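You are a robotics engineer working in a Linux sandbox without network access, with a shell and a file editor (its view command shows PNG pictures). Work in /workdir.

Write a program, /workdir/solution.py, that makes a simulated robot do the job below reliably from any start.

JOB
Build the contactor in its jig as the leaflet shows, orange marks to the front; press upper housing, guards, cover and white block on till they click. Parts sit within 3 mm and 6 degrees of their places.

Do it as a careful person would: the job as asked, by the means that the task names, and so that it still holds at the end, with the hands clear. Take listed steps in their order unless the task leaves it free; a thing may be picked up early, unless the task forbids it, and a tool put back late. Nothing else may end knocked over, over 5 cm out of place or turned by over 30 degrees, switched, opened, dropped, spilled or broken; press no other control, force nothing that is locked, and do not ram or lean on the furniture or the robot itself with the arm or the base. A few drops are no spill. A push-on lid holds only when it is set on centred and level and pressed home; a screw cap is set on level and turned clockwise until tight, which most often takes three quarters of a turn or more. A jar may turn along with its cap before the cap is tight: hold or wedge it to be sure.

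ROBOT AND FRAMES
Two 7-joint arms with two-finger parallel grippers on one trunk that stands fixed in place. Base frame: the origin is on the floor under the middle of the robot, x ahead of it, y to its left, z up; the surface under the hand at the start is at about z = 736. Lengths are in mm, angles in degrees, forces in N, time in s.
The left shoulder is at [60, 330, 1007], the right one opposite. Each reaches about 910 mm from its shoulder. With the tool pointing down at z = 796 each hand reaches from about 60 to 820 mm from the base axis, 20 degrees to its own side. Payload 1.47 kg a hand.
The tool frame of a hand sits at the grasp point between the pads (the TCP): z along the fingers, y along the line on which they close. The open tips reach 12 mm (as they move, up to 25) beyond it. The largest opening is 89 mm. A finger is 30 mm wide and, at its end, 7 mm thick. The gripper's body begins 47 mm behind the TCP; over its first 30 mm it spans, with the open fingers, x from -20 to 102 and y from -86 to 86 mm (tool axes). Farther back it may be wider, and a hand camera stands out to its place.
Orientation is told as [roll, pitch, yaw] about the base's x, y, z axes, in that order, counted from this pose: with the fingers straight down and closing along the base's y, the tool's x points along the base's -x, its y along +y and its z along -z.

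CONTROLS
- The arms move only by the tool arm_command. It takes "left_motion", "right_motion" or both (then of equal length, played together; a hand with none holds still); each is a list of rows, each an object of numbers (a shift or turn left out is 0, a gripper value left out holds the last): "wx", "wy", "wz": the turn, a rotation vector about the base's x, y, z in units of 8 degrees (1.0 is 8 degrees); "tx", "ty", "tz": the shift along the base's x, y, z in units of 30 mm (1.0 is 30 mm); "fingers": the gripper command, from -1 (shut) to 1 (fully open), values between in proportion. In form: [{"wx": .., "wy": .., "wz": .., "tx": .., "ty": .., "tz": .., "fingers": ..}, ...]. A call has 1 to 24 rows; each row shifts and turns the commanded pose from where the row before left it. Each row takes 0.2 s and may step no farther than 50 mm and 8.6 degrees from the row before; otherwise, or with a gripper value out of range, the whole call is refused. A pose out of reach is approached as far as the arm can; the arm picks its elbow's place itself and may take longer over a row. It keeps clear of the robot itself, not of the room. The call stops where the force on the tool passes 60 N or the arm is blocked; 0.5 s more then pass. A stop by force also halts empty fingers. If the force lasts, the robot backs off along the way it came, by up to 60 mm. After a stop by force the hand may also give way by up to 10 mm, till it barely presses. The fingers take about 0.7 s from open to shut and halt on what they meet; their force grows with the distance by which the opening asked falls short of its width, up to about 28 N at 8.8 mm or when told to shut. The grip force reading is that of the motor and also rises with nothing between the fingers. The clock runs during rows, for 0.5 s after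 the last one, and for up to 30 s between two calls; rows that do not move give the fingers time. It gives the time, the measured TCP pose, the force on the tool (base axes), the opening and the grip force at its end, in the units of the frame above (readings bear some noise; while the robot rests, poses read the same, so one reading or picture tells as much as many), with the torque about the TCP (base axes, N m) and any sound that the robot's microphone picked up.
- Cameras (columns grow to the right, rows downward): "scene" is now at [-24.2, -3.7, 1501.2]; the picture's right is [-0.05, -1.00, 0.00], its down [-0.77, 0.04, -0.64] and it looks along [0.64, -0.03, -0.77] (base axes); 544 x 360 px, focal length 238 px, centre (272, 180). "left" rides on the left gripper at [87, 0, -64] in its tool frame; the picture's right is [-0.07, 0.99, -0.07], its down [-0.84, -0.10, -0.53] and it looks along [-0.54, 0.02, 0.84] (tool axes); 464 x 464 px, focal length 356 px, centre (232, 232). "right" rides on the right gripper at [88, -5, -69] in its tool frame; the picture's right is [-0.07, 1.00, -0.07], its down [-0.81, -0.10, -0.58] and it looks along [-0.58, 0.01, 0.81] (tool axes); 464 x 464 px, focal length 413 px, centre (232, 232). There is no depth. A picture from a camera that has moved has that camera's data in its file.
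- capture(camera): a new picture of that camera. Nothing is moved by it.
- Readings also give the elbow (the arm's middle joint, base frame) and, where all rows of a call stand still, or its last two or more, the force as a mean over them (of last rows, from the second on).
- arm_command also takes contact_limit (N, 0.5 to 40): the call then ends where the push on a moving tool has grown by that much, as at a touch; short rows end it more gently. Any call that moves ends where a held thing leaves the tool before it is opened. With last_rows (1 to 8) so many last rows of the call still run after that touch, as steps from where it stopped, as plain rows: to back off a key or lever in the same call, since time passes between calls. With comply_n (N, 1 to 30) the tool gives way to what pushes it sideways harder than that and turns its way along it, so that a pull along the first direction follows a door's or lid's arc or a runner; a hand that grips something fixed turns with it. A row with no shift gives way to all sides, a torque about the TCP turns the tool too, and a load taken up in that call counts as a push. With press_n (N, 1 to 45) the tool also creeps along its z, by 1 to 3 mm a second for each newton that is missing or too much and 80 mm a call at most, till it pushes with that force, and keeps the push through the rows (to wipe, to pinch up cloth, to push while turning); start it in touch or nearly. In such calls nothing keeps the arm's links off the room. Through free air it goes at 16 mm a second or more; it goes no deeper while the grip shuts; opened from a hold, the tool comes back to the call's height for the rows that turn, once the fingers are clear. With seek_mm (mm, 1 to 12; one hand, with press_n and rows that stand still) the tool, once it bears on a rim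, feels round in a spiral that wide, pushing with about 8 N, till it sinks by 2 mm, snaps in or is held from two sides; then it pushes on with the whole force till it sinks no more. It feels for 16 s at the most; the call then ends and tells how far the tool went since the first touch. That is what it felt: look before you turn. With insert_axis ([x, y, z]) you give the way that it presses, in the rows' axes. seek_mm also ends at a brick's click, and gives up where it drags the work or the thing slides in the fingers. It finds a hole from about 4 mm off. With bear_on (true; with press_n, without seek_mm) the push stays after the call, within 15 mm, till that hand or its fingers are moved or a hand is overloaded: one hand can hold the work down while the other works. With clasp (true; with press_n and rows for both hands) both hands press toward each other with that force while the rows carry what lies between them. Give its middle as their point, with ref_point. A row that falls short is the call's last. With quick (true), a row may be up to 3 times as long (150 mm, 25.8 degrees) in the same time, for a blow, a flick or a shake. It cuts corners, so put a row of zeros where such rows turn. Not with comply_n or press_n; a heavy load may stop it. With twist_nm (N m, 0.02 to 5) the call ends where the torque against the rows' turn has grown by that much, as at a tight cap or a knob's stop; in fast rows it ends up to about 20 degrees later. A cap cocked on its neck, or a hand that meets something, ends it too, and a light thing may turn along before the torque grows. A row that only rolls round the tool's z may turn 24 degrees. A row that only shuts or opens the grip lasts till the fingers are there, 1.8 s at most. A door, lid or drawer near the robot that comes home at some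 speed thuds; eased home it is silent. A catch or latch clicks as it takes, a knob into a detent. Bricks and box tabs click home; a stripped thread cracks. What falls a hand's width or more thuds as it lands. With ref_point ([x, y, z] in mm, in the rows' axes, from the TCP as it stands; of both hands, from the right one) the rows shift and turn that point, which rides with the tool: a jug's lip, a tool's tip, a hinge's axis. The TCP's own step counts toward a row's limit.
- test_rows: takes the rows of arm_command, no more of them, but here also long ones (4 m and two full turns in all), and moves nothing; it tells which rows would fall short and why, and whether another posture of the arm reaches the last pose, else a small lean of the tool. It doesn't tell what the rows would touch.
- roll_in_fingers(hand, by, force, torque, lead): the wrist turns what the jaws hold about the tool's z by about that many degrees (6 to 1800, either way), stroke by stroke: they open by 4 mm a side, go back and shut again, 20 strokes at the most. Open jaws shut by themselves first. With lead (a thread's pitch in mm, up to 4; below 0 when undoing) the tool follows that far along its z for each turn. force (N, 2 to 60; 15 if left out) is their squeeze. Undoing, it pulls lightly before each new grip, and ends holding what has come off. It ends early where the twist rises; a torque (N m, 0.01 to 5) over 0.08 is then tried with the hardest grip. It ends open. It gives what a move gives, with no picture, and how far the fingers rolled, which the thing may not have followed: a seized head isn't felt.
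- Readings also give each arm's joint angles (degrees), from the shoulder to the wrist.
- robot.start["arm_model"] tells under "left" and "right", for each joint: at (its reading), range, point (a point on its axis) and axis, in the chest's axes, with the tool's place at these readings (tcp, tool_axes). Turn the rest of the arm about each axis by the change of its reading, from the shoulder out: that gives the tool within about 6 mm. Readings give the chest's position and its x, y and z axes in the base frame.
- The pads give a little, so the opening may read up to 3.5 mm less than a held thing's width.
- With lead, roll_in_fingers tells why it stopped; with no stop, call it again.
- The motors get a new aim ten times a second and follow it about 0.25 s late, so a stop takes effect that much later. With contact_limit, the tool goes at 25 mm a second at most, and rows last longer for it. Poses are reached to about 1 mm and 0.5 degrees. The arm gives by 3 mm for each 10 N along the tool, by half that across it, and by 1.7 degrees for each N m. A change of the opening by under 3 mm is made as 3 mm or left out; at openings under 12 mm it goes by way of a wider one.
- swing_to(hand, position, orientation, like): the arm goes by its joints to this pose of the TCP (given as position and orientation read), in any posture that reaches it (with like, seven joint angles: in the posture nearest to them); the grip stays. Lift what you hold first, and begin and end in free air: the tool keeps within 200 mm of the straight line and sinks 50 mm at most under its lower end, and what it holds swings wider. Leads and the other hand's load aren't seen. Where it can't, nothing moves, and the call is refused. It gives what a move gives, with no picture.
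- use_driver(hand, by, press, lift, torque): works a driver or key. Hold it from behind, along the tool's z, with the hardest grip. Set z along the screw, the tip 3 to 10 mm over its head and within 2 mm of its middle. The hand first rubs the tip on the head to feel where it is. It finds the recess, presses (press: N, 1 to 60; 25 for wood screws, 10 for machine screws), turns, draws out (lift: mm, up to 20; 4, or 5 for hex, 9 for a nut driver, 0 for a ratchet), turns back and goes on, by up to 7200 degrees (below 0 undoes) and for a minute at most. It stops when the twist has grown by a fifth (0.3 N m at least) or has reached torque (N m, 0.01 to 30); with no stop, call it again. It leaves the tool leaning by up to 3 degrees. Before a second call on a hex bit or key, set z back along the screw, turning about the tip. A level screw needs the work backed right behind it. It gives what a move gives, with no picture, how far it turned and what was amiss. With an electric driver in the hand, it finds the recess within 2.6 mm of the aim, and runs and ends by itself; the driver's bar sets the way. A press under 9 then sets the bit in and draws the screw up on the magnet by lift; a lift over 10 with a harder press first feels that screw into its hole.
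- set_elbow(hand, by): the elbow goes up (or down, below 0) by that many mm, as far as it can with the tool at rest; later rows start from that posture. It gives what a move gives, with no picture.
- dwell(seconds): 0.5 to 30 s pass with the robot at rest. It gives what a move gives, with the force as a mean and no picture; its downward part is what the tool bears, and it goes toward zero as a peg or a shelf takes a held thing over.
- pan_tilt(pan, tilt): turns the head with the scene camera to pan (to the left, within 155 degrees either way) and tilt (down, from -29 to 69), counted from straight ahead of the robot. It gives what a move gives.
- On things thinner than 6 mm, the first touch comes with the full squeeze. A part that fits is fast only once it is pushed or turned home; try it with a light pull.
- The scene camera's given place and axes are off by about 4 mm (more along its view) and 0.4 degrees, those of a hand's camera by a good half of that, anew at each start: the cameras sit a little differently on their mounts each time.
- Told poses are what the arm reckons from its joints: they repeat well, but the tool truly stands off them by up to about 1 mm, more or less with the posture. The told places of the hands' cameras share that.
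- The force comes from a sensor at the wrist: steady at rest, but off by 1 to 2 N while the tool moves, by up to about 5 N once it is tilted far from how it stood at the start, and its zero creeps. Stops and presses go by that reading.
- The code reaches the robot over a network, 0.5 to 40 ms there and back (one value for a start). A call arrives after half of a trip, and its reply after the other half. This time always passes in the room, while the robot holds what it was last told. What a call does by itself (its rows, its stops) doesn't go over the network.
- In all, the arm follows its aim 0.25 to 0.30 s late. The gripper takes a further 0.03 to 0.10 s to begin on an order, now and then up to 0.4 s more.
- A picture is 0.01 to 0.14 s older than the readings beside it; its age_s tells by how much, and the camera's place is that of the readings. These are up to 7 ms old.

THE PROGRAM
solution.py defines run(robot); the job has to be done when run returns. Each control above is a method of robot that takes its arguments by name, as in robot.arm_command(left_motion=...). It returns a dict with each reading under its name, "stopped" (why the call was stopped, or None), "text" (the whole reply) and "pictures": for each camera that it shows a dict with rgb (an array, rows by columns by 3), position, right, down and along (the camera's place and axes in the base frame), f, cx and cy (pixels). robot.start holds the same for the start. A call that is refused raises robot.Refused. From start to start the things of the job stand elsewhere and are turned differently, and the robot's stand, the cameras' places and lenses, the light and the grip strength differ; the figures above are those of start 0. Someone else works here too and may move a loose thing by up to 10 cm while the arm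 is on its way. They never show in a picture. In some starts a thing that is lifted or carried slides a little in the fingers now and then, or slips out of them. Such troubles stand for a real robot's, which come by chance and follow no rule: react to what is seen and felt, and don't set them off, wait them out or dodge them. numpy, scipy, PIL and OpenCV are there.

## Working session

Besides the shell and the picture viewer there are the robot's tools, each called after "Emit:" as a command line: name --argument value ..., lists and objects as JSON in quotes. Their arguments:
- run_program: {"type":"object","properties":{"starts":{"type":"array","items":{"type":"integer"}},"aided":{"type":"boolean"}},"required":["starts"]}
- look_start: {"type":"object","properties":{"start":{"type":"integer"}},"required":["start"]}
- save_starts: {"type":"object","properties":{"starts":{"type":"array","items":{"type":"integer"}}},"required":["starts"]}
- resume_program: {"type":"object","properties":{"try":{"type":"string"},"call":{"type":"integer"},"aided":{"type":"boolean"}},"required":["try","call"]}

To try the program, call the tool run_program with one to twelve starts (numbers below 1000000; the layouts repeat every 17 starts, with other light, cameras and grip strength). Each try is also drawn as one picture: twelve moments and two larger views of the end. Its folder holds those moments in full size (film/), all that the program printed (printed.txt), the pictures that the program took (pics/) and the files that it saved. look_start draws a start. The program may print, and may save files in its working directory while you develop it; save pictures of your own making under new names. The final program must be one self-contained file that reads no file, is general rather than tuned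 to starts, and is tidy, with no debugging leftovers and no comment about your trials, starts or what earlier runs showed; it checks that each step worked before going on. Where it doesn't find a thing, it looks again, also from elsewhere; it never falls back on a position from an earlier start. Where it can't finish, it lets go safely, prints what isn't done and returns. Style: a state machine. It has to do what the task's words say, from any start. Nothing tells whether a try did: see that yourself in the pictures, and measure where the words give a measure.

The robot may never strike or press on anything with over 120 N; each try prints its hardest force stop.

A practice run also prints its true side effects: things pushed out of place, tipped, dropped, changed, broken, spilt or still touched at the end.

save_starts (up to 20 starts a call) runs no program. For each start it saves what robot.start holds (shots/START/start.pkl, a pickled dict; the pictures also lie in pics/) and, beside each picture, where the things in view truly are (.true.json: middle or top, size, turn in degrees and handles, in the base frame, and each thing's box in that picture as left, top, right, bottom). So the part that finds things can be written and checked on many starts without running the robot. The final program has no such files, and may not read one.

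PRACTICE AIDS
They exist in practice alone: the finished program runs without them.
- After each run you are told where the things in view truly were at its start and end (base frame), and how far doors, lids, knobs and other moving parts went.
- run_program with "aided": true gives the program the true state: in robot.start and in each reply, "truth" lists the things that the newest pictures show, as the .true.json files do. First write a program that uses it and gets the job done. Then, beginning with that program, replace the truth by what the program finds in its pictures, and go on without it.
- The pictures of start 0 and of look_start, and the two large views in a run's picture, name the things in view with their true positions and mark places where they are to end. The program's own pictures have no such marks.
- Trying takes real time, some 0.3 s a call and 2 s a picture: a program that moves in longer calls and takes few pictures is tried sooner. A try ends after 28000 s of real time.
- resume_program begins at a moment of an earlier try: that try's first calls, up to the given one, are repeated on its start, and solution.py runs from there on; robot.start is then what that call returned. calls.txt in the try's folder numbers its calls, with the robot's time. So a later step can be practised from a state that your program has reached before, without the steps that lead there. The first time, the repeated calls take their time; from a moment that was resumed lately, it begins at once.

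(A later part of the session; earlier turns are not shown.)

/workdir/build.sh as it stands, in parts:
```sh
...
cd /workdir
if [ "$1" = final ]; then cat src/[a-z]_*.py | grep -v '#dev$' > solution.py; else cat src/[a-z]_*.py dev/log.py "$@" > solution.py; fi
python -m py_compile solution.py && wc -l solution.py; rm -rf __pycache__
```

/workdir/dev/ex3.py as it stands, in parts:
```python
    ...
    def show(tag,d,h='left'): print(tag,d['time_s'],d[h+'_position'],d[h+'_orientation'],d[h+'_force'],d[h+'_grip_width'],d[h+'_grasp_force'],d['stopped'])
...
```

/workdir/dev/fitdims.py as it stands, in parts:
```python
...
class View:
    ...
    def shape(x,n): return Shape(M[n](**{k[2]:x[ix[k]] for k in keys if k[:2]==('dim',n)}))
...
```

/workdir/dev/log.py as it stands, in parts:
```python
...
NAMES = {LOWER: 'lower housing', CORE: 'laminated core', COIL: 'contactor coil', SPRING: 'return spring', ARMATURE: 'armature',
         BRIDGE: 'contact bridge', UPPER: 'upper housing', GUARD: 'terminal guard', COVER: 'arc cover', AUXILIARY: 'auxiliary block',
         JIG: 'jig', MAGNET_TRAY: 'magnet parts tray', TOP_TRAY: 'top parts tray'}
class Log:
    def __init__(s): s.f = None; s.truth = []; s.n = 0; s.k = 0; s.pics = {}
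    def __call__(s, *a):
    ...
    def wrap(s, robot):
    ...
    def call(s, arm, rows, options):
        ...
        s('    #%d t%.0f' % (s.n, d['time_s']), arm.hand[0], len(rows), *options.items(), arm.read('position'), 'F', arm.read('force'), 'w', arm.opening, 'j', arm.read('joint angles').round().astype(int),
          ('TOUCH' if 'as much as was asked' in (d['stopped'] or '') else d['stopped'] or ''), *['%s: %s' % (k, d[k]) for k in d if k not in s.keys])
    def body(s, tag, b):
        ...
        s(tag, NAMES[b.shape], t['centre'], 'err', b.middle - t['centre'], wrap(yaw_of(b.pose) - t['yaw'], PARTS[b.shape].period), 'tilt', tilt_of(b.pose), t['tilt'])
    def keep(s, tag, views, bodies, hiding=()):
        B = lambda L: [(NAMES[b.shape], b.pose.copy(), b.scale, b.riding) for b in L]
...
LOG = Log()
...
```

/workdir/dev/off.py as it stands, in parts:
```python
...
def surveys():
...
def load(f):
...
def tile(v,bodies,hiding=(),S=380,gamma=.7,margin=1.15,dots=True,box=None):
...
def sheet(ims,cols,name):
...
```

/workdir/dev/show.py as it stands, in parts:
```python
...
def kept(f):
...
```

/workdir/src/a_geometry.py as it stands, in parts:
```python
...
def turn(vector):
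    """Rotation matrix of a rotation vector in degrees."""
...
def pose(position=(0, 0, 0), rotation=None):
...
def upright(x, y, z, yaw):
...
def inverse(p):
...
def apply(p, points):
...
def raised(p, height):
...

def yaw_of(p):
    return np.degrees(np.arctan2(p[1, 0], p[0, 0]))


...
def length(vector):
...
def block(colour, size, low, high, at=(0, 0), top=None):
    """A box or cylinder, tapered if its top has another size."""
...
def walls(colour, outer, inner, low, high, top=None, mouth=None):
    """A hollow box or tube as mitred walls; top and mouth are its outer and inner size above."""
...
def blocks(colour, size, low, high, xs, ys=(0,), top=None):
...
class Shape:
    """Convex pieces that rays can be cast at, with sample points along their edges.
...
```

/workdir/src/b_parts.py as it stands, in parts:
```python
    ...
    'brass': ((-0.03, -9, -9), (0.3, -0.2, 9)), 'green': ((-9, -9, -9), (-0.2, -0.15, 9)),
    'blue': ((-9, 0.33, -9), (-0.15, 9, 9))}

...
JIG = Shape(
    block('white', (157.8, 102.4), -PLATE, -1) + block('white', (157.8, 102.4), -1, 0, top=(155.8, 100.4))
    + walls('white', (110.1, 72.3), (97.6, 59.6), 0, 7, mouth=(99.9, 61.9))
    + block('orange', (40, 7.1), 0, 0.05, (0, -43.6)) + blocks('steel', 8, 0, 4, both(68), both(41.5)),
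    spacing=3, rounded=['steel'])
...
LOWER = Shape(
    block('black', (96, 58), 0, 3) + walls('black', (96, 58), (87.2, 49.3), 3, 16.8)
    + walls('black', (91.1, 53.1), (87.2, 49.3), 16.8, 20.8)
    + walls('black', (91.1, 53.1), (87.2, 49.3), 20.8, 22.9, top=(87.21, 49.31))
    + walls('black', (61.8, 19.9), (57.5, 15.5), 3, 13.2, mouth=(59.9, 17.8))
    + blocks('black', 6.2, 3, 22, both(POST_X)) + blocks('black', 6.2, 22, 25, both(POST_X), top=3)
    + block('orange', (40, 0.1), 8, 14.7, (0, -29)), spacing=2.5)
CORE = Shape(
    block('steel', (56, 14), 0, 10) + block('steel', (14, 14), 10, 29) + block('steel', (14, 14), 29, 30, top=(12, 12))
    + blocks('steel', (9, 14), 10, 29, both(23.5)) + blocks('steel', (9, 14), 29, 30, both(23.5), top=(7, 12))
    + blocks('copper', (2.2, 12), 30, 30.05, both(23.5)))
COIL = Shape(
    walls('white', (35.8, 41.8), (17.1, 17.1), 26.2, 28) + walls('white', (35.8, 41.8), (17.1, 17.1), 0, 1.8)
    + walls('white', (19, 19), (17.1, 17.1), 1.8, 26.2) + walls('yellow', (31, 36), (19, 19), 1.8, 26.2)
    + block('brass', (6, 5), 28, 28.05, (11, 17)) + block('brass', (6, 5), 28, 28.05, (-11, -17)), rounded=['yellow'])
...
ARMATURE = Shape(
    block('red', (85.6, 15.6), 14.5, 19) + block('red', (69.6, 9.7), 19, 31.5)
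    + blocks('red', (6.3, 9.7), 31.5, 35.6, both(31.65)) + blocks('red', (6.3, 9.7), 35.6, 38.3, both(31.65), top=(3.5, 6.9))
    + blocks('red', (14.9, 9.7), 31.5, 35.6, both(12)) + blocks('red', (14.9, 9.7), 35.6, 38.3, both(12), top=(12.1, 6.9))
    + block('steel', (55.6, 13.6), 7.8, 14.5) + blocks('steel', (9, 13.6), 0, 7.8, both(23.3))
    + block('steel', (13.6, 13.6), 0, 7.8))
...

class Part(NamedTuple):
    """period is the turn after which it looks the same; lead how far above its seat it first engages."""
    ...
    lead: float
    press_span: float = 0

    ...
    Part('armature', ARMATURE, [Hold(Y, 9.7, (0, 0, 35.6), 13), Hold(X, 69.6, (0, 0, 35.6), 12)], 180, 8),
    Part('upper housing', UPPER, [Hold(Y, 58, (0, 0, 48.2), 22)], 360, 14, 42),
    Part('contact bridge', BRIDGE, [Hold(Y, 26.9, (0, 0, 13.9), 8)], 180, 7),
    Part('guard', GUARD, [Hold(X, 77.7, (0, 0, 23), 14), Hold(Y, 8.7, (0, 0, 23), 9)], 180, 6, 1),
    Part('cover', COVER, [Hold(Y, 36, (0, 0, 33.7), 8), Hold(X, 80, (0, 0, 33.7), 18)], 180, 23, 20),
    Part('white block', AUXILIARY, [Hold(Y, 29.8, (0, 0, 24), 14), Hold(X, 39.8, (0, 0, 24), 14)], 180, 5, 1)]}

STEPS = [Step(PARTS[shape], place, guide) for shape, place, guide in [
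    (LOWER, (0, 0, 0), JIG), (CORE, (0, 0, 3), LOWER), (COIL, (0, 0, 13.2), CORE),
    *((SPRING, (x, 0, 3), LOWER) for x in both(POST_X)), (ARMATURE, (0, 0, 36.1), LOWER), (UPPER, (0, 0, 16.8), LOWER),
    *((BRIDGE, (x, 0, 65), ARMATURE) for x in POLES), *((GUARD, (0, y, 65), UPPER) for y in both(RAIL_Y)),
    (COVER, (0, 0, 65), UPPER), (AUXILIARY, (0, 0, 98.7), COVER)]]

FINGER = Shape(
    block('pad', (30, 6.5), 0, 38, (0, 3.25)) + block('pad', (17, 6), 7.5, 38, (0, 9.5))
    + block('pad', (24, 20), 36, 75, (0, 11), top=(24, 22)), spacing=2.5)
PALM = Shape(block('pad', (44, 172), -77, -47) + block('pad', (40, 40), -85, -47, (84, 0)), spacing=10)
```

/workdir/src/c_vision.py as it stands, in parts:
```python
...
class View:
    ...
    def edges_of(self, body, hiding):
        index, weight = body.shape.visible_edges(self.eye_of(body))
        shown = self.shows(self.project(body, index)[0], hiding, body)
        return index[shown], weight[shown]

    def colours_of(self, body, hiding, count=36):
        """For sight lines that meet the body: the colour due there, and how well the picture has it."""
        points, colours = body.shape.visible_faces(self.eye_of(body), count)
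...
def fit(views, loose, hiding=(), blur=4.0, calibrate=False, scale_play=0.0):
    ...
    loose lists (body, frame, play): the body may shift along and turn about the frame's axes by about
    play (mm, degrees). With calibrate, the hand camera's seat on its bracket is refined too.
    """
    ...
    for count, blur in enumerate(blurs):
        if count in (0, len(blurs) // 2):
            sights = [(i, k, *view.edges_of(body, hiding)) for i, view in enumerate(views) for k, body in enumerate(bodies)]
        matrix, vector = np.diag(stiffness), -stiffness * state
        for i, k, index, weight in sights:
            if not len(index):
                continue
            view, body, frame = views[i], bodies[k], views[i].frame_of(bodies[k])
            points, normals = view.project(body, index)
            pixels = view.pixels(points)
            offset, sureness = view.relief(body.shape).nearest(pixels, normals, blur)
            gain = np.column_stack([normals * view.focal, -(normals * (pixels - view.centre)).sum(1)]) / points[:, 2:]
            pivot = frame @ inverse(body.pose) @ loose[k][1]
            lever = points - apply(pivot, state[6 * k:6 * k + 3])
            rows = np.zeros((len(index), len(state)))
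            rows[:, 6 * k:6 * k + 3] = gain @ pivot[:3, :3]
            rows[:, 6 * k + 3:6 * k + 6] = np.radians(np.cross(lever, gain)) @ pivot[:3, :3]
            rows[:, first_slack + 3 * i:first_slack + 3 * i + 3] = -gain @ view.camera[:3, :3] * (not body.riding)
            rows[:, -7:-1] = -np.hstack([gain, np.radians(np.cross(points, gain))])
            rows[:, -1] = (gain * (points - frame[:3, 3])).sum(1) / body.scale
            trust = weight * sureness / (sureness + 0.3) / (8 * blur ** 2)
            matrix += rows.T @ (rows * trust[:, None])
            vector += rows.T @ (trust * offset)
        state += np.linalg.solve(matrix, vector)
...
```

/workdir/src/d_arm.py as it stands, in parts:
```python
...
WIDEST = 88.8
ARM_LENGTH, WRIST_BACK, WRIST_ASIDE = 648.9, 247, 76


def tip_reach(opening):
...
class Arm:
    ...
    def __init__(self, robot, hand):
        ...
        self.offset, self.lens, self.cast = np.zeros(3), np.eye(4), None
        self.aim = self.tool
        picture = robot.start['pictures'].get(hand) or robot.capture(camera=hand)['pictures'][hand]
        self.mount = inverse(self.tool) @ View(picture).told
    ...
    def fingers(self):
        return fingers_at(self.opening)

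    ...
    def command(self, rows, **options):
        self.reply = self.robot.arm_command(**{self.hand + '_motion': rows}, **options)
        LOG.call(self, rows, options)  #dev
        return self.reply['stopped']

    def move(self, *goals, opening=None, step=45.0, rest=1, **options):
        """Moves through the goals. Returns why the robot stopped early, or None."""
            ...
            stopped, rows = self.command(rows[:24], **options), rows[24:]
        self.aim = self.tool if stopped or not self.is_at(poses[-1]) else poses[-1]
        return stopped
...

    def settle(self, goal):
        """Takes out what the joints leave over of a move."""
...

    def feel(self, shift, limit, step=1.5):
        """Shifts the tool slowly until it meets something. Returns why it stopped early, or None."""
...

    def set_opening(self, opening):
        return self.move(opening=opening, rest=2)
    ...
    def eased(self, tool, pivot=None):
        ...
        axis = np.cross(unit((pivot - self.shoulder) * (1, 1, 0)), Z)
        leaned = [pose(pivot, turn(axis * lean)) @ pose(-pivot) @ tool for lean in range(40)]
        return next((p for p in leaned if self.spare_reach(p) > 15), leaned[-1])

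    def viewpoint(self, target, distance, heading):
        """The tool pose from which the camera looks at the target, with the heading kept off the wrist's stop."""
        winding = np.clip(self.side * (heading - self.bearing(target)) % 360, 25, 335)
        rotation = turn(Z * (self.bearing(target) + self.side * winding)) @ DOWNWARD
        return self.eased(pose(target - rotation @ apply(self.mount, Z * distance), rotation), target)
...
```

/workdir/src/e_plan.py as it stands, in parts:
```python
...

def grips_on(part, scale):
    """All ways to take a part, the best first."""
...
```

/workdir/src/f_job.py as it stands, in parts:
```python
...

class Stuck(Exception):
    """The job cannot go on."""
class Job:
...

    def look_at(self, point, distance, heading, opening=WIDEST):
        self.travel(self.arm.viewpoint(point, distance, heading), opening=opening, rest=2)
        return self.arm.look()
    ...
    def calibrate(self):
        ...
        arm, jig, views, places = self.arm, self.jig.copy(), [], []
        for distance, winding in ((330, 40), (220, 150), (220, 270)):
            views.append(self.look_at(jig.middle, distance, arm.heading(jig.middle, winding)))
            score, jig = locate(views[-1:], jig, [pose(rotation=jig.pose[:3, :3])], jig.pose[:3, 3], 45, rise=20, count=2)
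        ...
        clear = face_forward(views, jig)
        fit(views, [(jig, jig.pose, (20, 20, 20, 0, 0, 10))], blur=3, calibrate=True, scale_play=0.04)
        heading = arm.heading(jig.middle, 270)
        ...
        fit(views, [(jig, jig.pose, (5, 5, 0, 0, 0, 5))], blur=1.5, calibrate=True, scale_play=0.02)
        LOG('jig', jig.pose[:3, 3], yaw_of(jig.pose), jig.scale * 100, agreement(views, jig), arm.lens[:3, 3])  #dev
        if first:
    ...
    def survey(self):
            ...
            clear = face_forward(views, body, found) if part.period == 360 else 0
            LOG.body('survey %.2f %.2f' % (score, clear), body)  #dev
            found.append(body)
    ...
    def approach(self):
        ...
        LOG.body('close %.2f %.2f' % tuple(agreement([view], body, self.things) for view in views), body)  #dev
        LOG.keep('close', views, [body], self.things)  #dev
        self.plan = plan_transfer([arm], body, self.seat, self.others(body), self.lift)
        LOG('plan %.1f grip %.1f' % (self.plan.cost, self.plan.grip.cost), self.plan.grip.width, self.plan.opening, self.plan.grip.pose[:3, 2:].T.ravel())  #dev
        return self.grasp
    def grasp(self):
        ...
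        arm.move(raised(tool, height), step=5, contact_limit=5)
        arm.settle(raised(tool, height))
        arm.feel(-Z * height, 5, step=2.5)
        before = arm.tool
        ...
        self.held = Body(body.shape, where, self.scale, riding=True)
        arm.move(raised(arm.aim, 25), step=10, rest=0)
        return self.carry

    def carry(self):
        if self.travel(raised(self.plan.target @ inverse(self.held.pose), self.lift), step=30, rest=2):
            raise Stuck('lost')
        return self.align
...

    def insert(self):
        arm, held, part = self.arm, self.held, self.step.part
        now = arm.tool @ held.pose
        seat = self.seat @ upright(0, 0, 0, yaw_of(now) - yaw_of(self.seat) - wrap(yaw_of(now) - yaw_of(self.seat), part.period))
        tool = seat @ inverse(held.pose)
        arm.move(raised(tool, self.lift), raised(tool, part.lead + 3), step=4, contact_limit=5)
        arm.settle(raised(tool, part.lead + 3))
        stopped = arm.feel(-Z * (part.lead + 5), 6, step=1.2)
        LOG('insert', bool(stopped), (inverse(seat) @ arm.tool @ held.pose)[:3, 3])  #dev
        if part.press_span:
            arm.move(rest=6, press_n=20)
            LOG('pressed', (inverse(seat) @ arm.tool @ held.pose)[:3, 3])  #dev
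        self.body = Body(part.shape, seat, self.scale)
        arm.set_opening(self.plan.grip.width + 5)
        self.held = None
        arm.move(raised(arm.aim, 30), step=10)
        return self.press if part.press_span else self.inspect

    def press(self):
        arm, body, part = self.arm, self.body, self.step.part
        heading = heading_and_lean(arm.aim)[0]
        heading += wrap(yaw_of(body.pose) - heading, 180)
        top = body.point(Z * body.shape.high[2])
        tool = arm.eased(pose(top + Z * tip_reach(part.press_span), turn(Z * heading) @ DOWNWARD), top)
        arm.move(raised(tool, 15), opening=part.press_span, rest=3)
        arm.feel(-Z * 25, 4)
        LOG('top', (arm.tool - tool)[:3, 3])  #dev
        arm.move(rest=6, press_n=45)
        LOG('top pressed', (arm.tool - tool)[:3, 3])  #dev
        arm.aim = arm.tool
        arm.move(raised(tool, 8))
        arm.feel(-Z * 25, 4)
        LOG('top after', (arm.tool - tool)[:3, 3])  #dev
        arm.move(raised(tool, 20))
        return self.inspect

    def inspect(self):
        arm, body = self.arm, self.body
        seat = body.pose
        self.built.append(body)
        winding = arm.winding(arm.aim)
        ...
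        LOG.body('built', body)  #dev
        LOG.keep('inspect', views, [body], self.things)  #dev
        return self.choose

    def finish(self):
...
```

```bash
cd /workdir && python - <<'EOF'
import re
p='src/b_parts.py'; s=open(p).read()
s=s.replace("""    block('pad', (30, 6.5), 0, 38, (0, 3.25)) + block('pad', (17, 6), 7.5, 38, (0, 9.5))
""","""    block('pad', (30.3, 7), 4, 38, (0, 3.5)) + block('pad', (25.4, 5.5), 0.5, 4, (0, 4.25), top=(30.3, 5.5))
    + block('pad', (26, 1.5), 2, 4, (0, 0.75), top=(30.3, 1.5)) + block('pad', (17, 5.5), 7.5, 38, (0, 9.75))
""")
s=s.replace("block('black', (96, 58), 0, 3) + walls('black', (96, 58), (87.2, 49.3), 3, 16.8)","block('black', (96, 58), 0, 4) + walls('black', (96, 58), (87.2, 49.3), 4, 17)")
s=s.replace("(87.2, 49.3), 16.8, 20.8)","(87.2, 49.3), 17, 21)").replace("(87.2, 49.3), 20.8, 22.9,","(87.2, 49.3), 21, 23,")
s=s.replace("(57.5, 15.5), 3, 13.2,","(57.5, 15.5), 4, 14,").replace("blocks('black', 6.2, 3, 22,","blocks('black', 6.2, 4, 22,")
s=s.replace("(CORE, (0, 0, 3), LOWER), (COIL, (0, 0, 13.2), CORE)","(CORE, (0, 0, 4), LOWER), (COIL, (0, 0, 14), CORE)").replace("(x, 0, 3), LOWER","(x, 0, 4), LOWER")
s=s.replace("(0, 0, 36.1)","(0, 0, 37.6)").replace("(UPPER, (0, 0, 16.8)","(UPPER, (0, 0, 17)").replace("(x, 0, 65), ARMATURE","(x, 0, 65.6), ARMATURE").replace("98.7","99")
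open(p,'w').write(s)
p='src/c_vision.py'; s=open(p).read()
old=s[s.index("        if count in (0, len(blurs) // 2):"):s.index("            trust = weight")]
new='''        if count in (0, len(blurs) // 2):
            sights = [(i, k, body, *view.edges_of(body, hiding)) for i, view in enumerate(views)
                      for k, body in enumerate(bodies + view.fingers * calibrate)]
        matrix, vector = np.diag(stiffness), -stiffness * state
        for i, k, body, index, weight in sights:
            if not len(index):
                continue
            view, frame = views[i], views[i].frame_of(body)
            points, normals = view.project(body, index)
            pixels = view.pixels(points)
            offset, sureness = view.relief(body.shape).nearest(pixels, normals, blur if k < len(loose) else blur ** 1.8)
            gain = np.column_stack([normals * view.focal, -(normals * (pixels - view.centre)).sum(1)]) / points[:, 2:]
            rows = np.zeros((len(index), len(state)))
            if k < len(loose):
                pivot = frame @ inverse(body.pose) @ loose[k][1]
                lever = points - apply(pivot, state[6 * k:6 * k + 3])
                rows[:, 6 * k:6 * k + 3] = gain @ pivot[:3, :3]
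                rows[:, 6 * k + 3:6 * k + 6] = np.radians(np.cross(lever, gain)) @ pivot[:3, :3]
                rows[:, -1] = (gain * (points - frame[:3, 3])).sum(1) / body.scale
            rows[:, first_slack + 3 * i:first_slack + 3 * i + 3] = -gain @ view.camera[:3, :3] * (not body.riding)
            rows[:, -7:-1] = -np.hstack([gain, np.radians(np.cross(points, gain))])
'''
s=s.replace(old,new).replace("the hand camera's seat on its bracket is refined too.","the hand camera's seat on its bracket is refined too, with the fingers as a gauge.")
open(p,'w').write(s)
p='src/d_arm.py'; s=open(p).read()
s=s.replace("return fingers_at(self.opening)","return fingers_at(WIDEST if self.opening > WIDEST - 0.6 else self.opening)")
open(p,'w').write(s)
EOF
cat > dev/t16.py <<'EOF'
exec(open('/workdir/dev/off.py').read())
cal=pickle.load(open('/workdir/dev/cal2.pkl','rb'))
SC=[.9745,1,.971,.972,.984,.935,.987,.959,.965,.954,.977,.926,.972,.944,.951,.954,1]
R=[];out={};ops=[]
for f in surveys():
    r=load(f); ops+=[v[2] for v in r['views'] if v[2]>80]
    for h in('left','right'):
        p,s,L,_=cal[r['n'],h]; a=r['arms'][h]; row=[]
        for sel in ([0,2,4],[0,1,2,3,4]):
            a.lens=np.eye(4); vs=[r['V']['jig',h][i] for i in sel]; b=Body(JIG,p,.97); places=[]
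            for v in vs:
                sc,b=locate([v],b,[pose(rotation=b.pose[:3,:3])],b.pose[:3,3],20,rise=20,count=1); places.append(b.pose[:3,3])
            for v,pl in zip(vs,places): v.slack=places[-1]-pl
            for blur in (3.5,1.5): fit(vs,[(b,b.pose,(20,20,20,0,0,10))],blur=blur,calibrate=True,scale_play=.04)
            row+=[100*(b.scale/SC[r['n']%17]-1),b.pose[2,3]-r['floor']-6*b.scale,min(agreement([v],fg) for v in vs for fg in v.fingers),*(a.lens-L)[:3,3]]
        R.append(row); out[r['n'],h]=(b.pose,b.scale,a.lens.copy())
R=np.array(R); print(R.mean(0),R.std(0),R.min(0),R.max(0),sep='\n'); print(sorted(set(ops)))
pickle.dump(out,open('/workdir/dev/cal.pkl','wb'))
EOF
sed -i "s/'blue': ((-9, 0.33, -9), (-0.15, 9, 9))}/'blue': ((-9, 0.33, -9), (-0.15, 9, 9))}/; s/block('pad'/block('black'/g" src/b_parts.py; time python dev/t16.py; grep -h -o ' w 8[0-9.]*' runs/009_start*/log.txt | sort | uniq -c | tail -12
```

```text
[ 0.43  0.18  0.27  0.09  0.08 -0.23  0.25  0.58  0.21  0.03 -0.11 -0.13]
[0.61 1.21 0.1  0.85 0.95 0.83 0.61 1.24 0.09 0.8  0.89 0.8 ]
[-0.51 -3.9  -0.07 -1.97 -3.35 -2.58 -0.23 -5.06 -0.07 -1.75 -3.65 -2.11]
[3.1  1.95 0.47 1.69 1.36 1.18 3.35 1.89 0.32 1.4  1.17 1.19]
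[87.5, 87.6, 87.7, 87.9, 88.1, 88.3, 88.4, 88.5, 88.6, 88.7, 88.8, 88.9]
      4  w 80.10
     20  w 88.30
      2  w 88.40
    144  w 88.70
real	1m8.068s
user	1m6.224s
sys	0m0.287s
```

```bash
cd /workdir && python - <<'EOF'
p='src/d_arm.py'; s=open(p).read()
s=s.replace("return fingers_at(WIDEST if self.opening > WIDEST - 0.6 else self.opening)","return fingers_at(self.opening)")
open(p,'w').write(s)
p='src/c_vision.py'; s=open(p).read()
s=s.replace("""        shown = self.shows(self.project(body, index)[0], hiding, body)
        return index[shown], weight[shown]
""","""        shown = self.shows(self.project(body, index)[0], hiding, body)
        if body.shape is FINGER:
            shown &= (weight == 1) & (body.shape.points[index, 2] < 20) & (body.shape.points[index, 1] < 7.1)
        return index[shown], weight[shown]
""")
open(p,'w').write(s)
EOF
sed -i 's/print(sorted(set(ops)))/print(R[:,:3].T)/' dev/t16.py; time python dev/t16.py
```

```text
[ 0.25  0.46  0.4   0.16  0.29  0.01  0.06  0.98  0.35  0.11  0.17 -0.  ]
[0.31 0.83 0.11 0.75 0.61 0.69 0.2  0.47 0.1  0.71 0.56 0.67]
[-0.49 -1.82  0.13 -1.96 -0.78 -1.67 -0.28 -0.4   0.1  -1.82 -0.77 -1.58]
[1.08 1.89 0.61 1.65 1.38 1.36 0.44 1.92 0.53 1.41 1.2  1.4 ]
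[[-0.06  0.04  1.08  0.42  0.61  0.48  0.21 -0.24  0.39  0.25  0.02 -0.15  0.3   0.01  0.46  0.47 -0.49  0.1   0.08  0.32  0.29  0.78  0.17  0.14  0.32 -0.13  0.67
   0.23  0.44  0.17]
 [ 0.85  0.19 -1.24  1.41 -0.45  0.37 -0.1   1.84 -0.37  1.17  0.85  1.45  0.86  1.89  0.12  0.59  1.49  0.92  0.93  0.29 -0.07 -1.82 -0.14 -0.04  0.32  1.    0.67
   0.94 -0.24  0.21]
 [ 0.46  0.45  0.32  0.42  0.53  0.34  0.46  0.36  0.13  0.14  0.61  0.48  0.38  0.38  0.54  0.44  0.34  0.46  0.44  0.52  0.26  0.45  0.35  0.27  0.59  0.51  0.35
   0.3   0.36  0.39]]
real	1m5.708s
user	1m3.746s
sys	0m0.226s
```

```bash
cd /workdir && cat > dev/t14.py <<'EOF'
exec(open('/workdir/dev/off.py').read())
cal=pickle.load(open('/workdir/dev/cal.pkl','rb'))
ims=[]
for f in surveys()[3:6]:
    r=load(f)
    for h in('left','right'):
        r['arms'][h].lens=cal[r['n'],h][2]
        v=r['V']['jig',h][2]
        for fg in v.fingers:
            ims.append(tile(v,[fg],S=300,gamma=.5,margin=1.3)); cv2.putText(ims[-1],'%.2f %.2f'%(agreement([v],fg),v.colours_of(fg,[])[1].mean()),(3,14),0,.5,(0,255,255),1)
sheet(ims,4,'a.png')
EOF
python dev/t14.py
```

```text
(no output)
```

View /workdir/view/a.png

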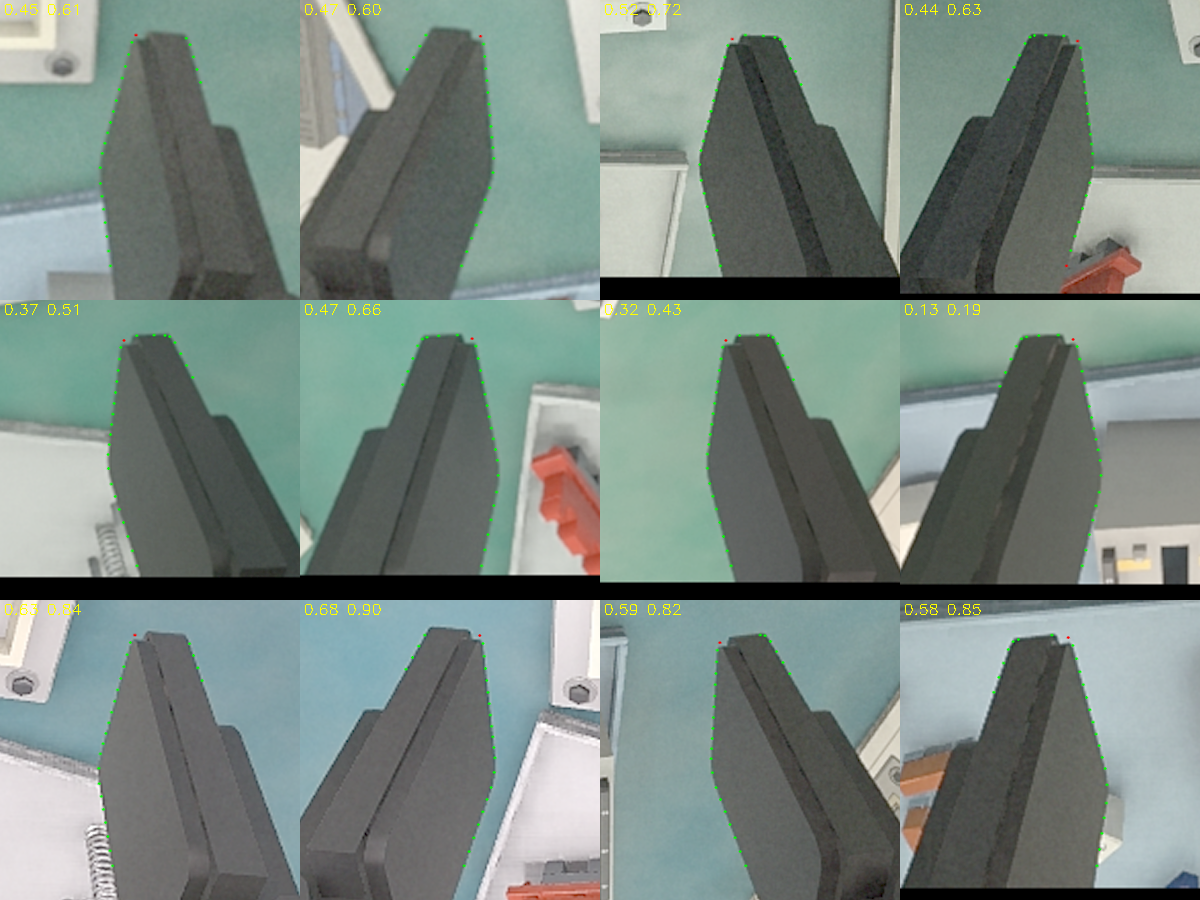

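```bash
cd /workdir && python - <<'EOF'
p='src/b_parts.py'; s=open(p).read()
old=s[s.index("FINGER = Shape("):s.index("PALM = ")]
s=s.replace(old,"""FINGER = Shape(
    block('black', (30.3, 1.5), 6, 38, (0, 0.75)) + block('black', (22.5, 1.5), 2, 6, (0, 0.75), top=(30.3, 1.5))
    + block('black', (30.3, 5.5), 4, 38, (0, 4.25)) + block('black', (25.4, 5.5), 0.5, 4, (0, 4.25), top=(30.3, 5.5))
    + block('black', (17, 5.5), 7.5, 38, (0, 9.75)) + block('black', (24, 20), 36, 75, (0, 11), top=(24, 22)), spacing=2)
""")
open(p,'w').write(s)
EOF
ls runs/009_start5/k*align* | sed -n 4,5p; ls runs/009_start0/k*align* | sed -n 4,5p; python - <<'EOF'
exec(open('/workdir/dev/show.py').read())
ims=[];ims2=[]
for f in ['5/k013','5/k016','0/k013','0/k016']:
    vs,B,H,d=kept('/workdir/runs/009_start%s_align.pkl'%f)
    ims.append(tile(vs[0],B[:1],H,S=390,dots=0,margin=1.5,gamma=.8)); ims2.append(tile(vs[0],B[:1],H,S=390,dots=1,margin=1.5,gamma=.8))
sheet(ims+ims2,4,'a.png')
EOF
```

```text
runs/009_start5/k013_align.pkl
runs/009_start5/k016_align.pkl
runs/009_start0/k013_align.pkl
runs/009_start0/k016_align.pkl
```

View /workdir/view/a.png

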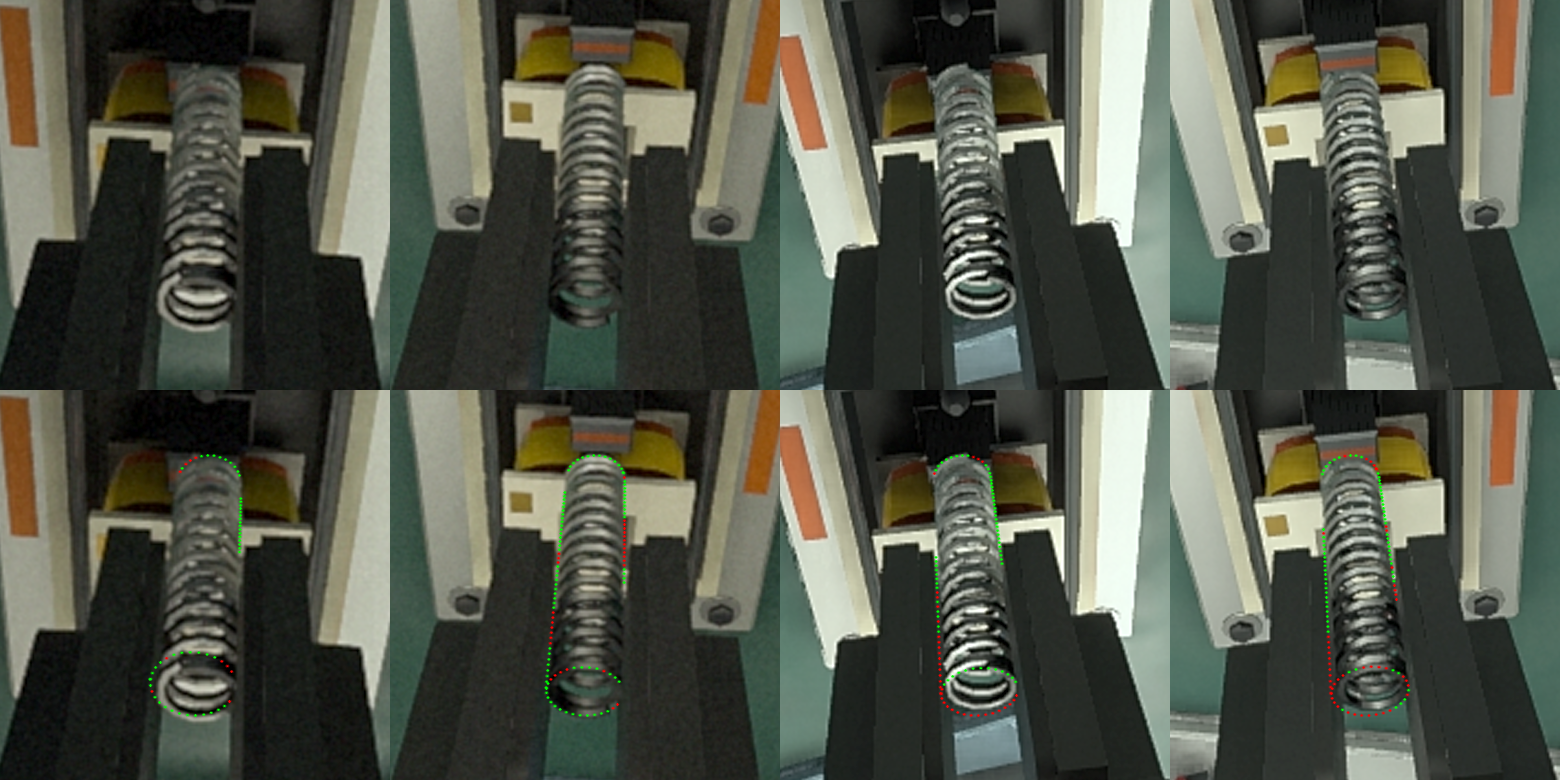

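```bash
cd /workdir && python - <<'EOF'
import pickle
d=pickle.load(open('shots/0/start.pkl','rb'))
m=d['arm_model']['left']; print({k:(v if k!='joints' else v[:2]) for k,v in m.items()})
print([k for k in d])
EOF
grep -n -A28 '===== 13' runs/009_start0/log.txt | cut -c1-200 | tail -16; tail -3 runs/009_start0/calls.txt | cut -c1-200; tail -1 runs/009_start0/log.txt; du -sh runs/009_start0; df -h /workdir | tail -1
```

```text
{'at': [73.08, -23.18, -41.21, 114.95, -15.13, 83.21, -143.93], 'range': [[-175.0, 175.0], [-116.0, 118.0], [-175.0, 175.0], [-3.0, 181.0], [-175.0, 175.0], [-95.0, 178.0], [-175.0, 175.0]], 'point': [[60.0, 330.0, 0.0], [60.0, 330.0, 0.0], [26.4, 440.3, 269.4], [70.1, 415.7, 284.9], [364.0, 226.4, 318.3], [364.0, 226.4, 318.3], [425.3, 181.7, 221.3]], 'axis': [[0.0, 0.0, -1.0], [0.9567, 0.291, 0.0], [0.1145, -0.3765, -0.9193], [0.5435, 0.7983, -0.2593], [-0.8023, 0.5849, 0.1192], [0.5891, 0.808, -0.0002], [0.001, -0.0005, 1.0]], 'slides': [False, False, False, False, False, False, False], 'tcp': [425.2, 181.8, 71.5], 'tool_axes': [[-1.0, 0.0004, 0.001], [0.0004, 1.0, 0.0005], [-0.001, 0.0005, -1.0]]}
['stopped', 'text', 'time_s', 'left_position', 'left_orientation', 'left_force', 'left_ft_torque', 'left_grip_width', 'left_grasp_force', 'left_joint angles', 'left_elbow', 'right_position', 'right_orientation', 'right_force', 'right_ft_torque', 'right_grip_width', 'right_grasp_force', 'right_joint angles', 'right_elbow', 'chest position', 'chest axes', 'head pan, tilt', 'pictures', 'arm_model']
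451-align 0.53 0.75 [1.1 0.2 0.5] [ 0.3  0.9 -0.1] guide [ 0.9  0.2 -0.2]
452-held auxiliary block [636.0, 13.0, 867.0] err [ 0.2  0.4 -0.8] -0.14 tilt 1.30 0
453-    #378 t682 r 4 ('contact_limit', 5) [636.6  10.9 884.5] F [ 0.3 -0.3 -0.2] w 29.20 j [ 23  46  13  64 -10  71 -63]  right joints allow a turn about the tool's z of: [260.0, -120.0]
454-    #379 t683 r 2 [636.7  10.9 884.8] F [ 0.4 -0.1 -0.3] w 29.20 j [ 23  46  13  64 -10  71 -63]  right joints allow a turn about the tool's z of: [260.0, -120.0]
455-    #380 t684 r 2 [637.5  11.  883.4] F [ 0.2  0.2 -0.8] w 29.20 j [ 23  46  13  64 -10  71 -63]  right joints allow a turn about the tool's z of: [260.0, -120.0]
456-    #381 t684 r 2 [636.5  11.  884.2] F [ 0.4 -0.2 -0.7] w 29.20 j [ 23  46  13  64 -10  71 -63]  right joints allow a turn about the tool's z of: [260.0, -120.0]
457-    #382 t687 r 9 ('contact_limit', 6) [637.2  11.9 878.9] F [0.3 0.5 0.6] w 29.20 j [ 23  46  13  65 -10  70 -63] stopped in row 9 (right hand): the force on the tool changed by as much as was as
458-insert True [-0.9  0.3  2.7]
459-    #383 t689 r 6 ('press_n', 20) [638.5  13.  878.2] F [-4.6 -1.8 19.5] w 29.20 j [ 23  46  13  65 -11  69 -63]  right joints allow a turn about the tool's z of: [260.0, -120.0]
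460-pressed [-1.8  2.   2. ]
461-    #384 t691 r 2 [638.   12.6 878.7] F [ 0.6 -0.3 -0.2] w 34.00 j [ 23  46  13  65 -11  69 -63]  right joints allow a turn about the tool's z of: [260.0, -120.0]
462-    #385 t692 r 5 [637.1  11.3 892.7] F [ 0.3 -0.2 -0.3] w 34.00 j [ 24  46  13  63 -11  72 -63]  right joints allow a turn about the tool's z of: [260.0, -120.0]
463-    #386 t694 r 4 [637.1  11.4 903. ] F [ 0.3 -0.2 -0.5] w 0.00 j [ 23  46  13  62 -10  73 -64]  right joints allow a turn about the tool's z of: [260.0, -120.0]
464-    #387 t697 r 17 ('contact_limit', 4) [637.7  11.5 891. ] F [ 0.3 -0.3  0.2] w 0.00 j [ 23  46  13  63 -10  72 -64] stopped in row 12 (right hand): the force on the tool changed by as much as wa
465-top [0.3 0.  2.6]
466-    #388 t698 r 6 ('press_n', 45) [640.7  12.6 889.9] F [-9.2 -8.  38.9] w 0.00 j [ 23  46  13  64 -10  70 -63]  right joints allow a turn about the tool's z of: [260.0, -120.0] heard: snap, pop
394 706.4 s arm_command
395 706.4 s capture
396 710.5 s arm_command
cpu 72.65
77M	runs/009_start0
/dev/vda        252G  2.1G   80G   3% /
```

```bash
cd /workdir && python - <<'EOF'
p='src/d_arm.py'; s=open(p).read()
s=s.replace("ARM_LENGTH, WRIST_BACK, WRIST_ASIDE = 648.9, 247, 76\n","ARM_LENGTH, WRIST_BACK, WRIST_ASIDE = 648.9, 247, 76\nJOINT_STIFFNESS = np.array([1.5, 1.5, 1.0, 1.0, 1.0, 0.8, 0.8]) * 1e6\n")
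s=s.replace("""        self.aim = self.tool
        picture""","""        self.aim, self.clicks = self.tool, 0
        picture""")
s=s.replace("""        LOG.call(self, rows, options)  #dev
""","""        sounds = self.reply.get('heard') or ''
        self.clicks += sounds.count('snap') - sounds.count('pop')
        LOG.call(self, rows, options)  #dev
""")
old=s[s.index("    def settle("):s.index("    def feel(")]
s=s.replace(old,"")
s=s.replace('''    def set_opening(self''','''    def give(self):
        """How a force (N) and torque (N mm) at the TCP shift (mm) and turn (radians) the tool, the joints being springs."""
        model, chain, joints = self.robot.start['arm_model'][self.hand], np.eye(4), []
        for point, axis, change in zip(model['point'], model['axis'], self.read('joint angles') - model['at']):
            point, axis = apply(chain, point), chain[:3, :3] @ axis
            joints.append((point, axis))
            chain = swing(point, axis * change) @ chain
        jacobian = np.array([[*np.cross(axis, apply(chain, model['tcp']) - point), *axis] for point, axis in joints])
        return jacobian.T @ (jacobian / JOINT_STIFFNESS[:, None])

    def bear(self, point, loads):
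        """From a touch at the point, pushes straight down with one load after another, or until a click; then eases off."""
        zero, clicks = self.read('force'), self.clicks
        for load in loads:
            excess = self.read('force') - zero - Z * load
            step = self.give() @ [*excess, *np.cross(point - self.tool[:3, 3], excess)]
            goal = pose(self.aim[:3, 3] + step[:3], turn(np.degrees(step[3:])) @ self.aim[:3, :3])
            stopped = self.move(goal, step=4, rest=2, loaded=True)
            LOG.bear(self, load, zero)  #dev
            if stopped or self.clicks != clicks:
                break
        self.move(self.tool, step=8, loaded=True)

    def set_opening(self''')
s=s.replace("step=45.0, rest=1, **options):","step=45.0, rest=1, loaded=False, **options):")
s=s.replace("if stopped or not self.is_at(poses[-1]) else","if stopped or not (loaded or self.is_at(poses[-1])) else")
s=s.replace("pose(pivot, turn(axis * lean)) @ pose(-pivot) @ tool","swing(pivot, axis * lean) @ tool")
s=s.replace("def viewpoint(self, target, distance, heading):","def viewpoint(self, target, distance, heading, lean=0):")
s=s.replace("rotation = turn(Z * (self.bearing(target) + self.side * winding)) @ DOWNWARD","rotation = turn(Z * (self.bearing(target) + self.side * winding)) @ turn(Y * lean) @ DOWNWARD")
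open(p,'w').write(s)
p='src/a_geometry.py'; s=open(p).read()
s=s.replace('''def yaw_of(''','''def swing(pivot, vector):
    """The motion that turns things about a point."""
    return pose(pivot, turn(vector)) @ pose(-pivot)


def yaw_of(''')
open(p,'w').write(s)
p='src/b_parts.py'; s=open(p).read()
s=s.replace('''class Part(NamedTuple):''','''class Press(NamedTuple):
    """Where the fingertips press a part home: their closing axis, their opening, and the height of the face."""
    axis: np.ndarray
    opening: float
    height: float


class Part(NamedTuple):''').replace("press_span: float = 0","press: Press = None")
s=s.replace("360, 14, 42)","360, 14, Press(Y, 18.5, 48.2))").replace("180, 6, 1)","180, 6, Press(X, 0, 23))").replace("180, 23, 20)","180, 23, Press(X, 38, 33.7))").replace("180, 5, 1)","180, 5, Press(X, 0, 24))")
open(p,'w').write(s)
p='src/e_plan.py'; s=open(p).read()
s+='''

def plan_press(arms, body, working):
    """The arm, and its tool's pose, with the fingertips set on the body where it is pressed home."""
    press, options = PARTS[body.shape].press, []
    for arm, flip, lean in product(arms, (1, -1), range(-20, 21, 5)):
        axes = tool_axes(flip * press.axis, lean)
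        corner = axes @ (-13 * np.sign(axes[2, 0].round(3)), 0, tip_reach(press.opening * body.scale))
        tool = body.pose @ pose(Z * press.height * body.scale - corner, axes)
        options.append((arm.strain(tool) + abs(lean) + 3 * (arm is not working), arm, tool))
    return min(options, key=lambda option: option[0])[1:]
'''
s=s.replace('''def grips_on(''','''def tool_axes(closing, lean):
    along = turn(closing * lean) @ -Z
    return np.column_stack([np.cross(closing, along), closing, along])


def grips_on(''')
open(p,'w').write(s)
p='src/f_job.py'; s=open(p).read()
s=s.replace("def look_at(self, point, distance, heading, opening=WIDEST):\n        self.travel(self.arm.viewpoint(point, distance, heading), opening","def look_at(self, point, distance, heading, lean=0, opening=WIDEST):\n        self.travel(self.arm.viewpoint(point, distance, heading, lean), opening")
s=s.replace("""        for distance, winding in ((330, 40), (220, 150), (220, 270)):
            views.append(self.look_at(jig.middle, distance, arm.heading(jig.middle, winding)))""","""        for distance, winding, lean in ((330, 40, 0), (215, 40, 20), (215, 150, 0), (330, 270, 15), (215, 270, 0)):
            views.append(self.look_at(jig.middle, distance, arm.heading(jig.middle, winding), lean, opening=75))""")
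old=s[s.index("        fit(views, [(jig, jig.pose, (20, 20, 20"):s.index("        LOG('jig'")]
s=s.replace(old,"""        for blur in (3.5, 1.5):
            fit(views, [(jig, jig.pose, (20, 20, 20, 0, 0, 10))], blur=blur, calibrate=True, scale_play=0.04)
        LOG.keep('calibrate', views, [jig])  #dev
""")
s=s.replace("        arm.settle(raised(tool, height))\n","")
s=s.replace("""        LOG.keep('close', views, [body], self.things)  #dev
""","""        LOG.keep('close', views, [body], self.things)  #dev
        if LOG.error(body) > 4: return self.lost  #dev
""")
s=s.replace("""        arm.move(raised(arm.aim, 25), step=10, rest=0)
        return self.carry""","""        if abs(arm.opening - plan.grip.width) > 3 or arm.move(raised(arm.aim, 25), step=10, rest=0):
            return self.lost
        return self.carry""")
s=s.replace("            raise Stuck('lost')","            return self.lost")
old=s[s.index("    def insert("):s.index("    def inspect(")]
s=s.replace(old,'''    def insert(self):
        arm, held, part = self.arm, self.held, self.step.part
        twist = yaw_of(arm.tool @ held.pose) - yaw_of(self.seat)
        seat = self.seat @ upright(0, 0, 0, twist - wrap(twist, part.period))
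        tool = seat @ inverse(held.pose)
        tool = LOG.spoil(tool)  #dev
        arm.move(raised(tool, self.lift), rest=0)
        for shift in TRIAL_SHIFTS:
            if self.lower(pose(seat[:3, :2] @ shift) @ tool):
                break
        else:
            return self.lost
        LOG('insert', shift, (inverse(seat) @ arm.tool @ held.pose)[:3, 3])  #dev
        self.body = Body(part.shape, seat, self.scale)
        arm.set_opening(self.plan.grip.width + 5)
        self.held = None
        arm.move(raised(arm.aim, 30), step=10)
        return self.press if part.press else self.inspect

    def lower(self, tool):
        """Lowers the held part toward a tool pose and lets the lead-ins guide it. Returns whether it got there."""
        arm, lead = self.arm, self.step.part.lead
        arm.move(pose(Z * max(0, tool[2, 3] + lead + 2 - arm.aim[2, 3])) @ arm.aim, raised(tool, lead + 2), step=4, contact_limit=5)
        for _ in range(6):
            arm.feel(Z * (tool[2, 3] - 3 - arm.aim[2, 3]), 4, step=1.2)
            height = arm.tool[2, 3] - tool[2, 3]
            LOG('  lower', (arm.tool - tool)[:3, 3])  #dev
            arm.bear(apply(arm.tool, self.held.pose[:3, 3]), (9, 10))
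            LOG('  borne', (arm.tool - tool)[:3, 3])  #dev
            if arm.tool[2, 3] - tool[2, 3] > height - 0.3 or height < -1:
                break
        return height < min(3, lead / 2)

    def press(self):
        body, press = self.body, self.step.part.press
        due = sum(bool(step.part.press) for step in STEPS[:len(self.built) + 1])
        for _ in range(2):
            if sum(arm.clicks for arm in self.arms) >= due:
                break
            arm, tool = plan_press(self.arms, body, self.arm)
            self.built.append(body)
            self.use(arm)
            self.travel(raised(tool, 22), opening=press.opening * self.scale, rest=3)
            self.built.pop()
            arm.feel(-Z * 28, 3)
            LOG('top', (arm.tool - tool)[:3, 3])  #dev
            arm.bear(body.point(Z * press.height), (12, 22, 32, 40, 46, 50))
            LOG('top after', (arm.tool - tool)[:3, 3])  #dev
            arm.move(raised(arm.aim, 22))
        LOG('clicks', sum(arm.clicks for arm in self.arms), 'of', due)  #dev
        return self.inspect

    def lost(self):
        arm = self.arm
        LOG('LOST', self.step.part.name, arm.tool[:3, 3], arm.opening)
        point = np.array([*arm.tool[:2, 3], self.floor + 10])
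        self.held = None
        arm.move(raised(arm.aim, 40))
        views = [self.look_at(point, 330, arm.heading(point, winding)) for winding in (290, 170, 50)]
        LOG.keep('lost', views, [], self.things)
        LOG([t for t in LOG.truth[-1] if t['name'] == NAMES[self.step.part.shape]])

''')
s=s.replace('''class Stuck(''','''TRIAL_SHIFTS = [(0, 0), (2.5, 0), (-2.5, 0), (0, 2.5), (0, -2.5), (2.5, 2.5), (-2.5, 2.5), (-2.5, -2.5), (2.5, -2.5)]


class Stuck(''')
s=s.replace("        LOG.keep('inspect', views, [body], self.things)  #dev\n","        LOG.keep('inspect', views, [body], self.things)  #dev\n        if LOG.error(body) > 4: self.built.pop(); return self.lost  #dev\n")
open(p,'w').write(s)
p='dev/log.py'; s=open(p).read()
s=s.replace("    def keep(","""    def error(s, b):
        return min([length(b.middle - t['centre']) for L in s.truth[-1:] for t in L if t['name'] == NAMES[b.shape]], default=99)
    def spoil(s, tool): return tool
    def bear(s, arm, load, zero):
        s('    # bear', load, arm.read('force') - zero, arm.read('ft_torque').tolist(), (arm.tool - arm.aim)[:3, 3])
        s.bears.append(dict(hand=arm.hand, q=arm.read('joint angles'), F=arm.read('force'), T=arm.read('ft_torque'), aim=arm.aim, tool=arm.tool, load=load, zero=zero, model=arm.robot.start['arm_model'][arm.hand]))
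        pickle.dump(s.bears, open('bears.pkl', 'wb'))
    def keep(""").replace("s.pics = {}","s.bears = []")
s=s.replace("""('TOUCH' if 'as much as was asked' in (d['stopped'] or '') else d['stopped'] or '')""","""('TOUCH' if 'as much as was asked' in (d['stopped'] or '') else d['stopped'] or '')""")
open(p,'w').write(s)
EOF
./build.sh; python -c "
exec(open('dev/off.py').read())
m=load(surveys()[0])['mount']['left']
print((turn(Y*20)@DOWNWARD@m[:3,2]).round(2),(DOWNWARD@m[:3,2]).round(2))"
```

```text
1200 solution.py
[ 0.17 -0.02 -0.98] [ 0.5  -0.02 -0.87]
```

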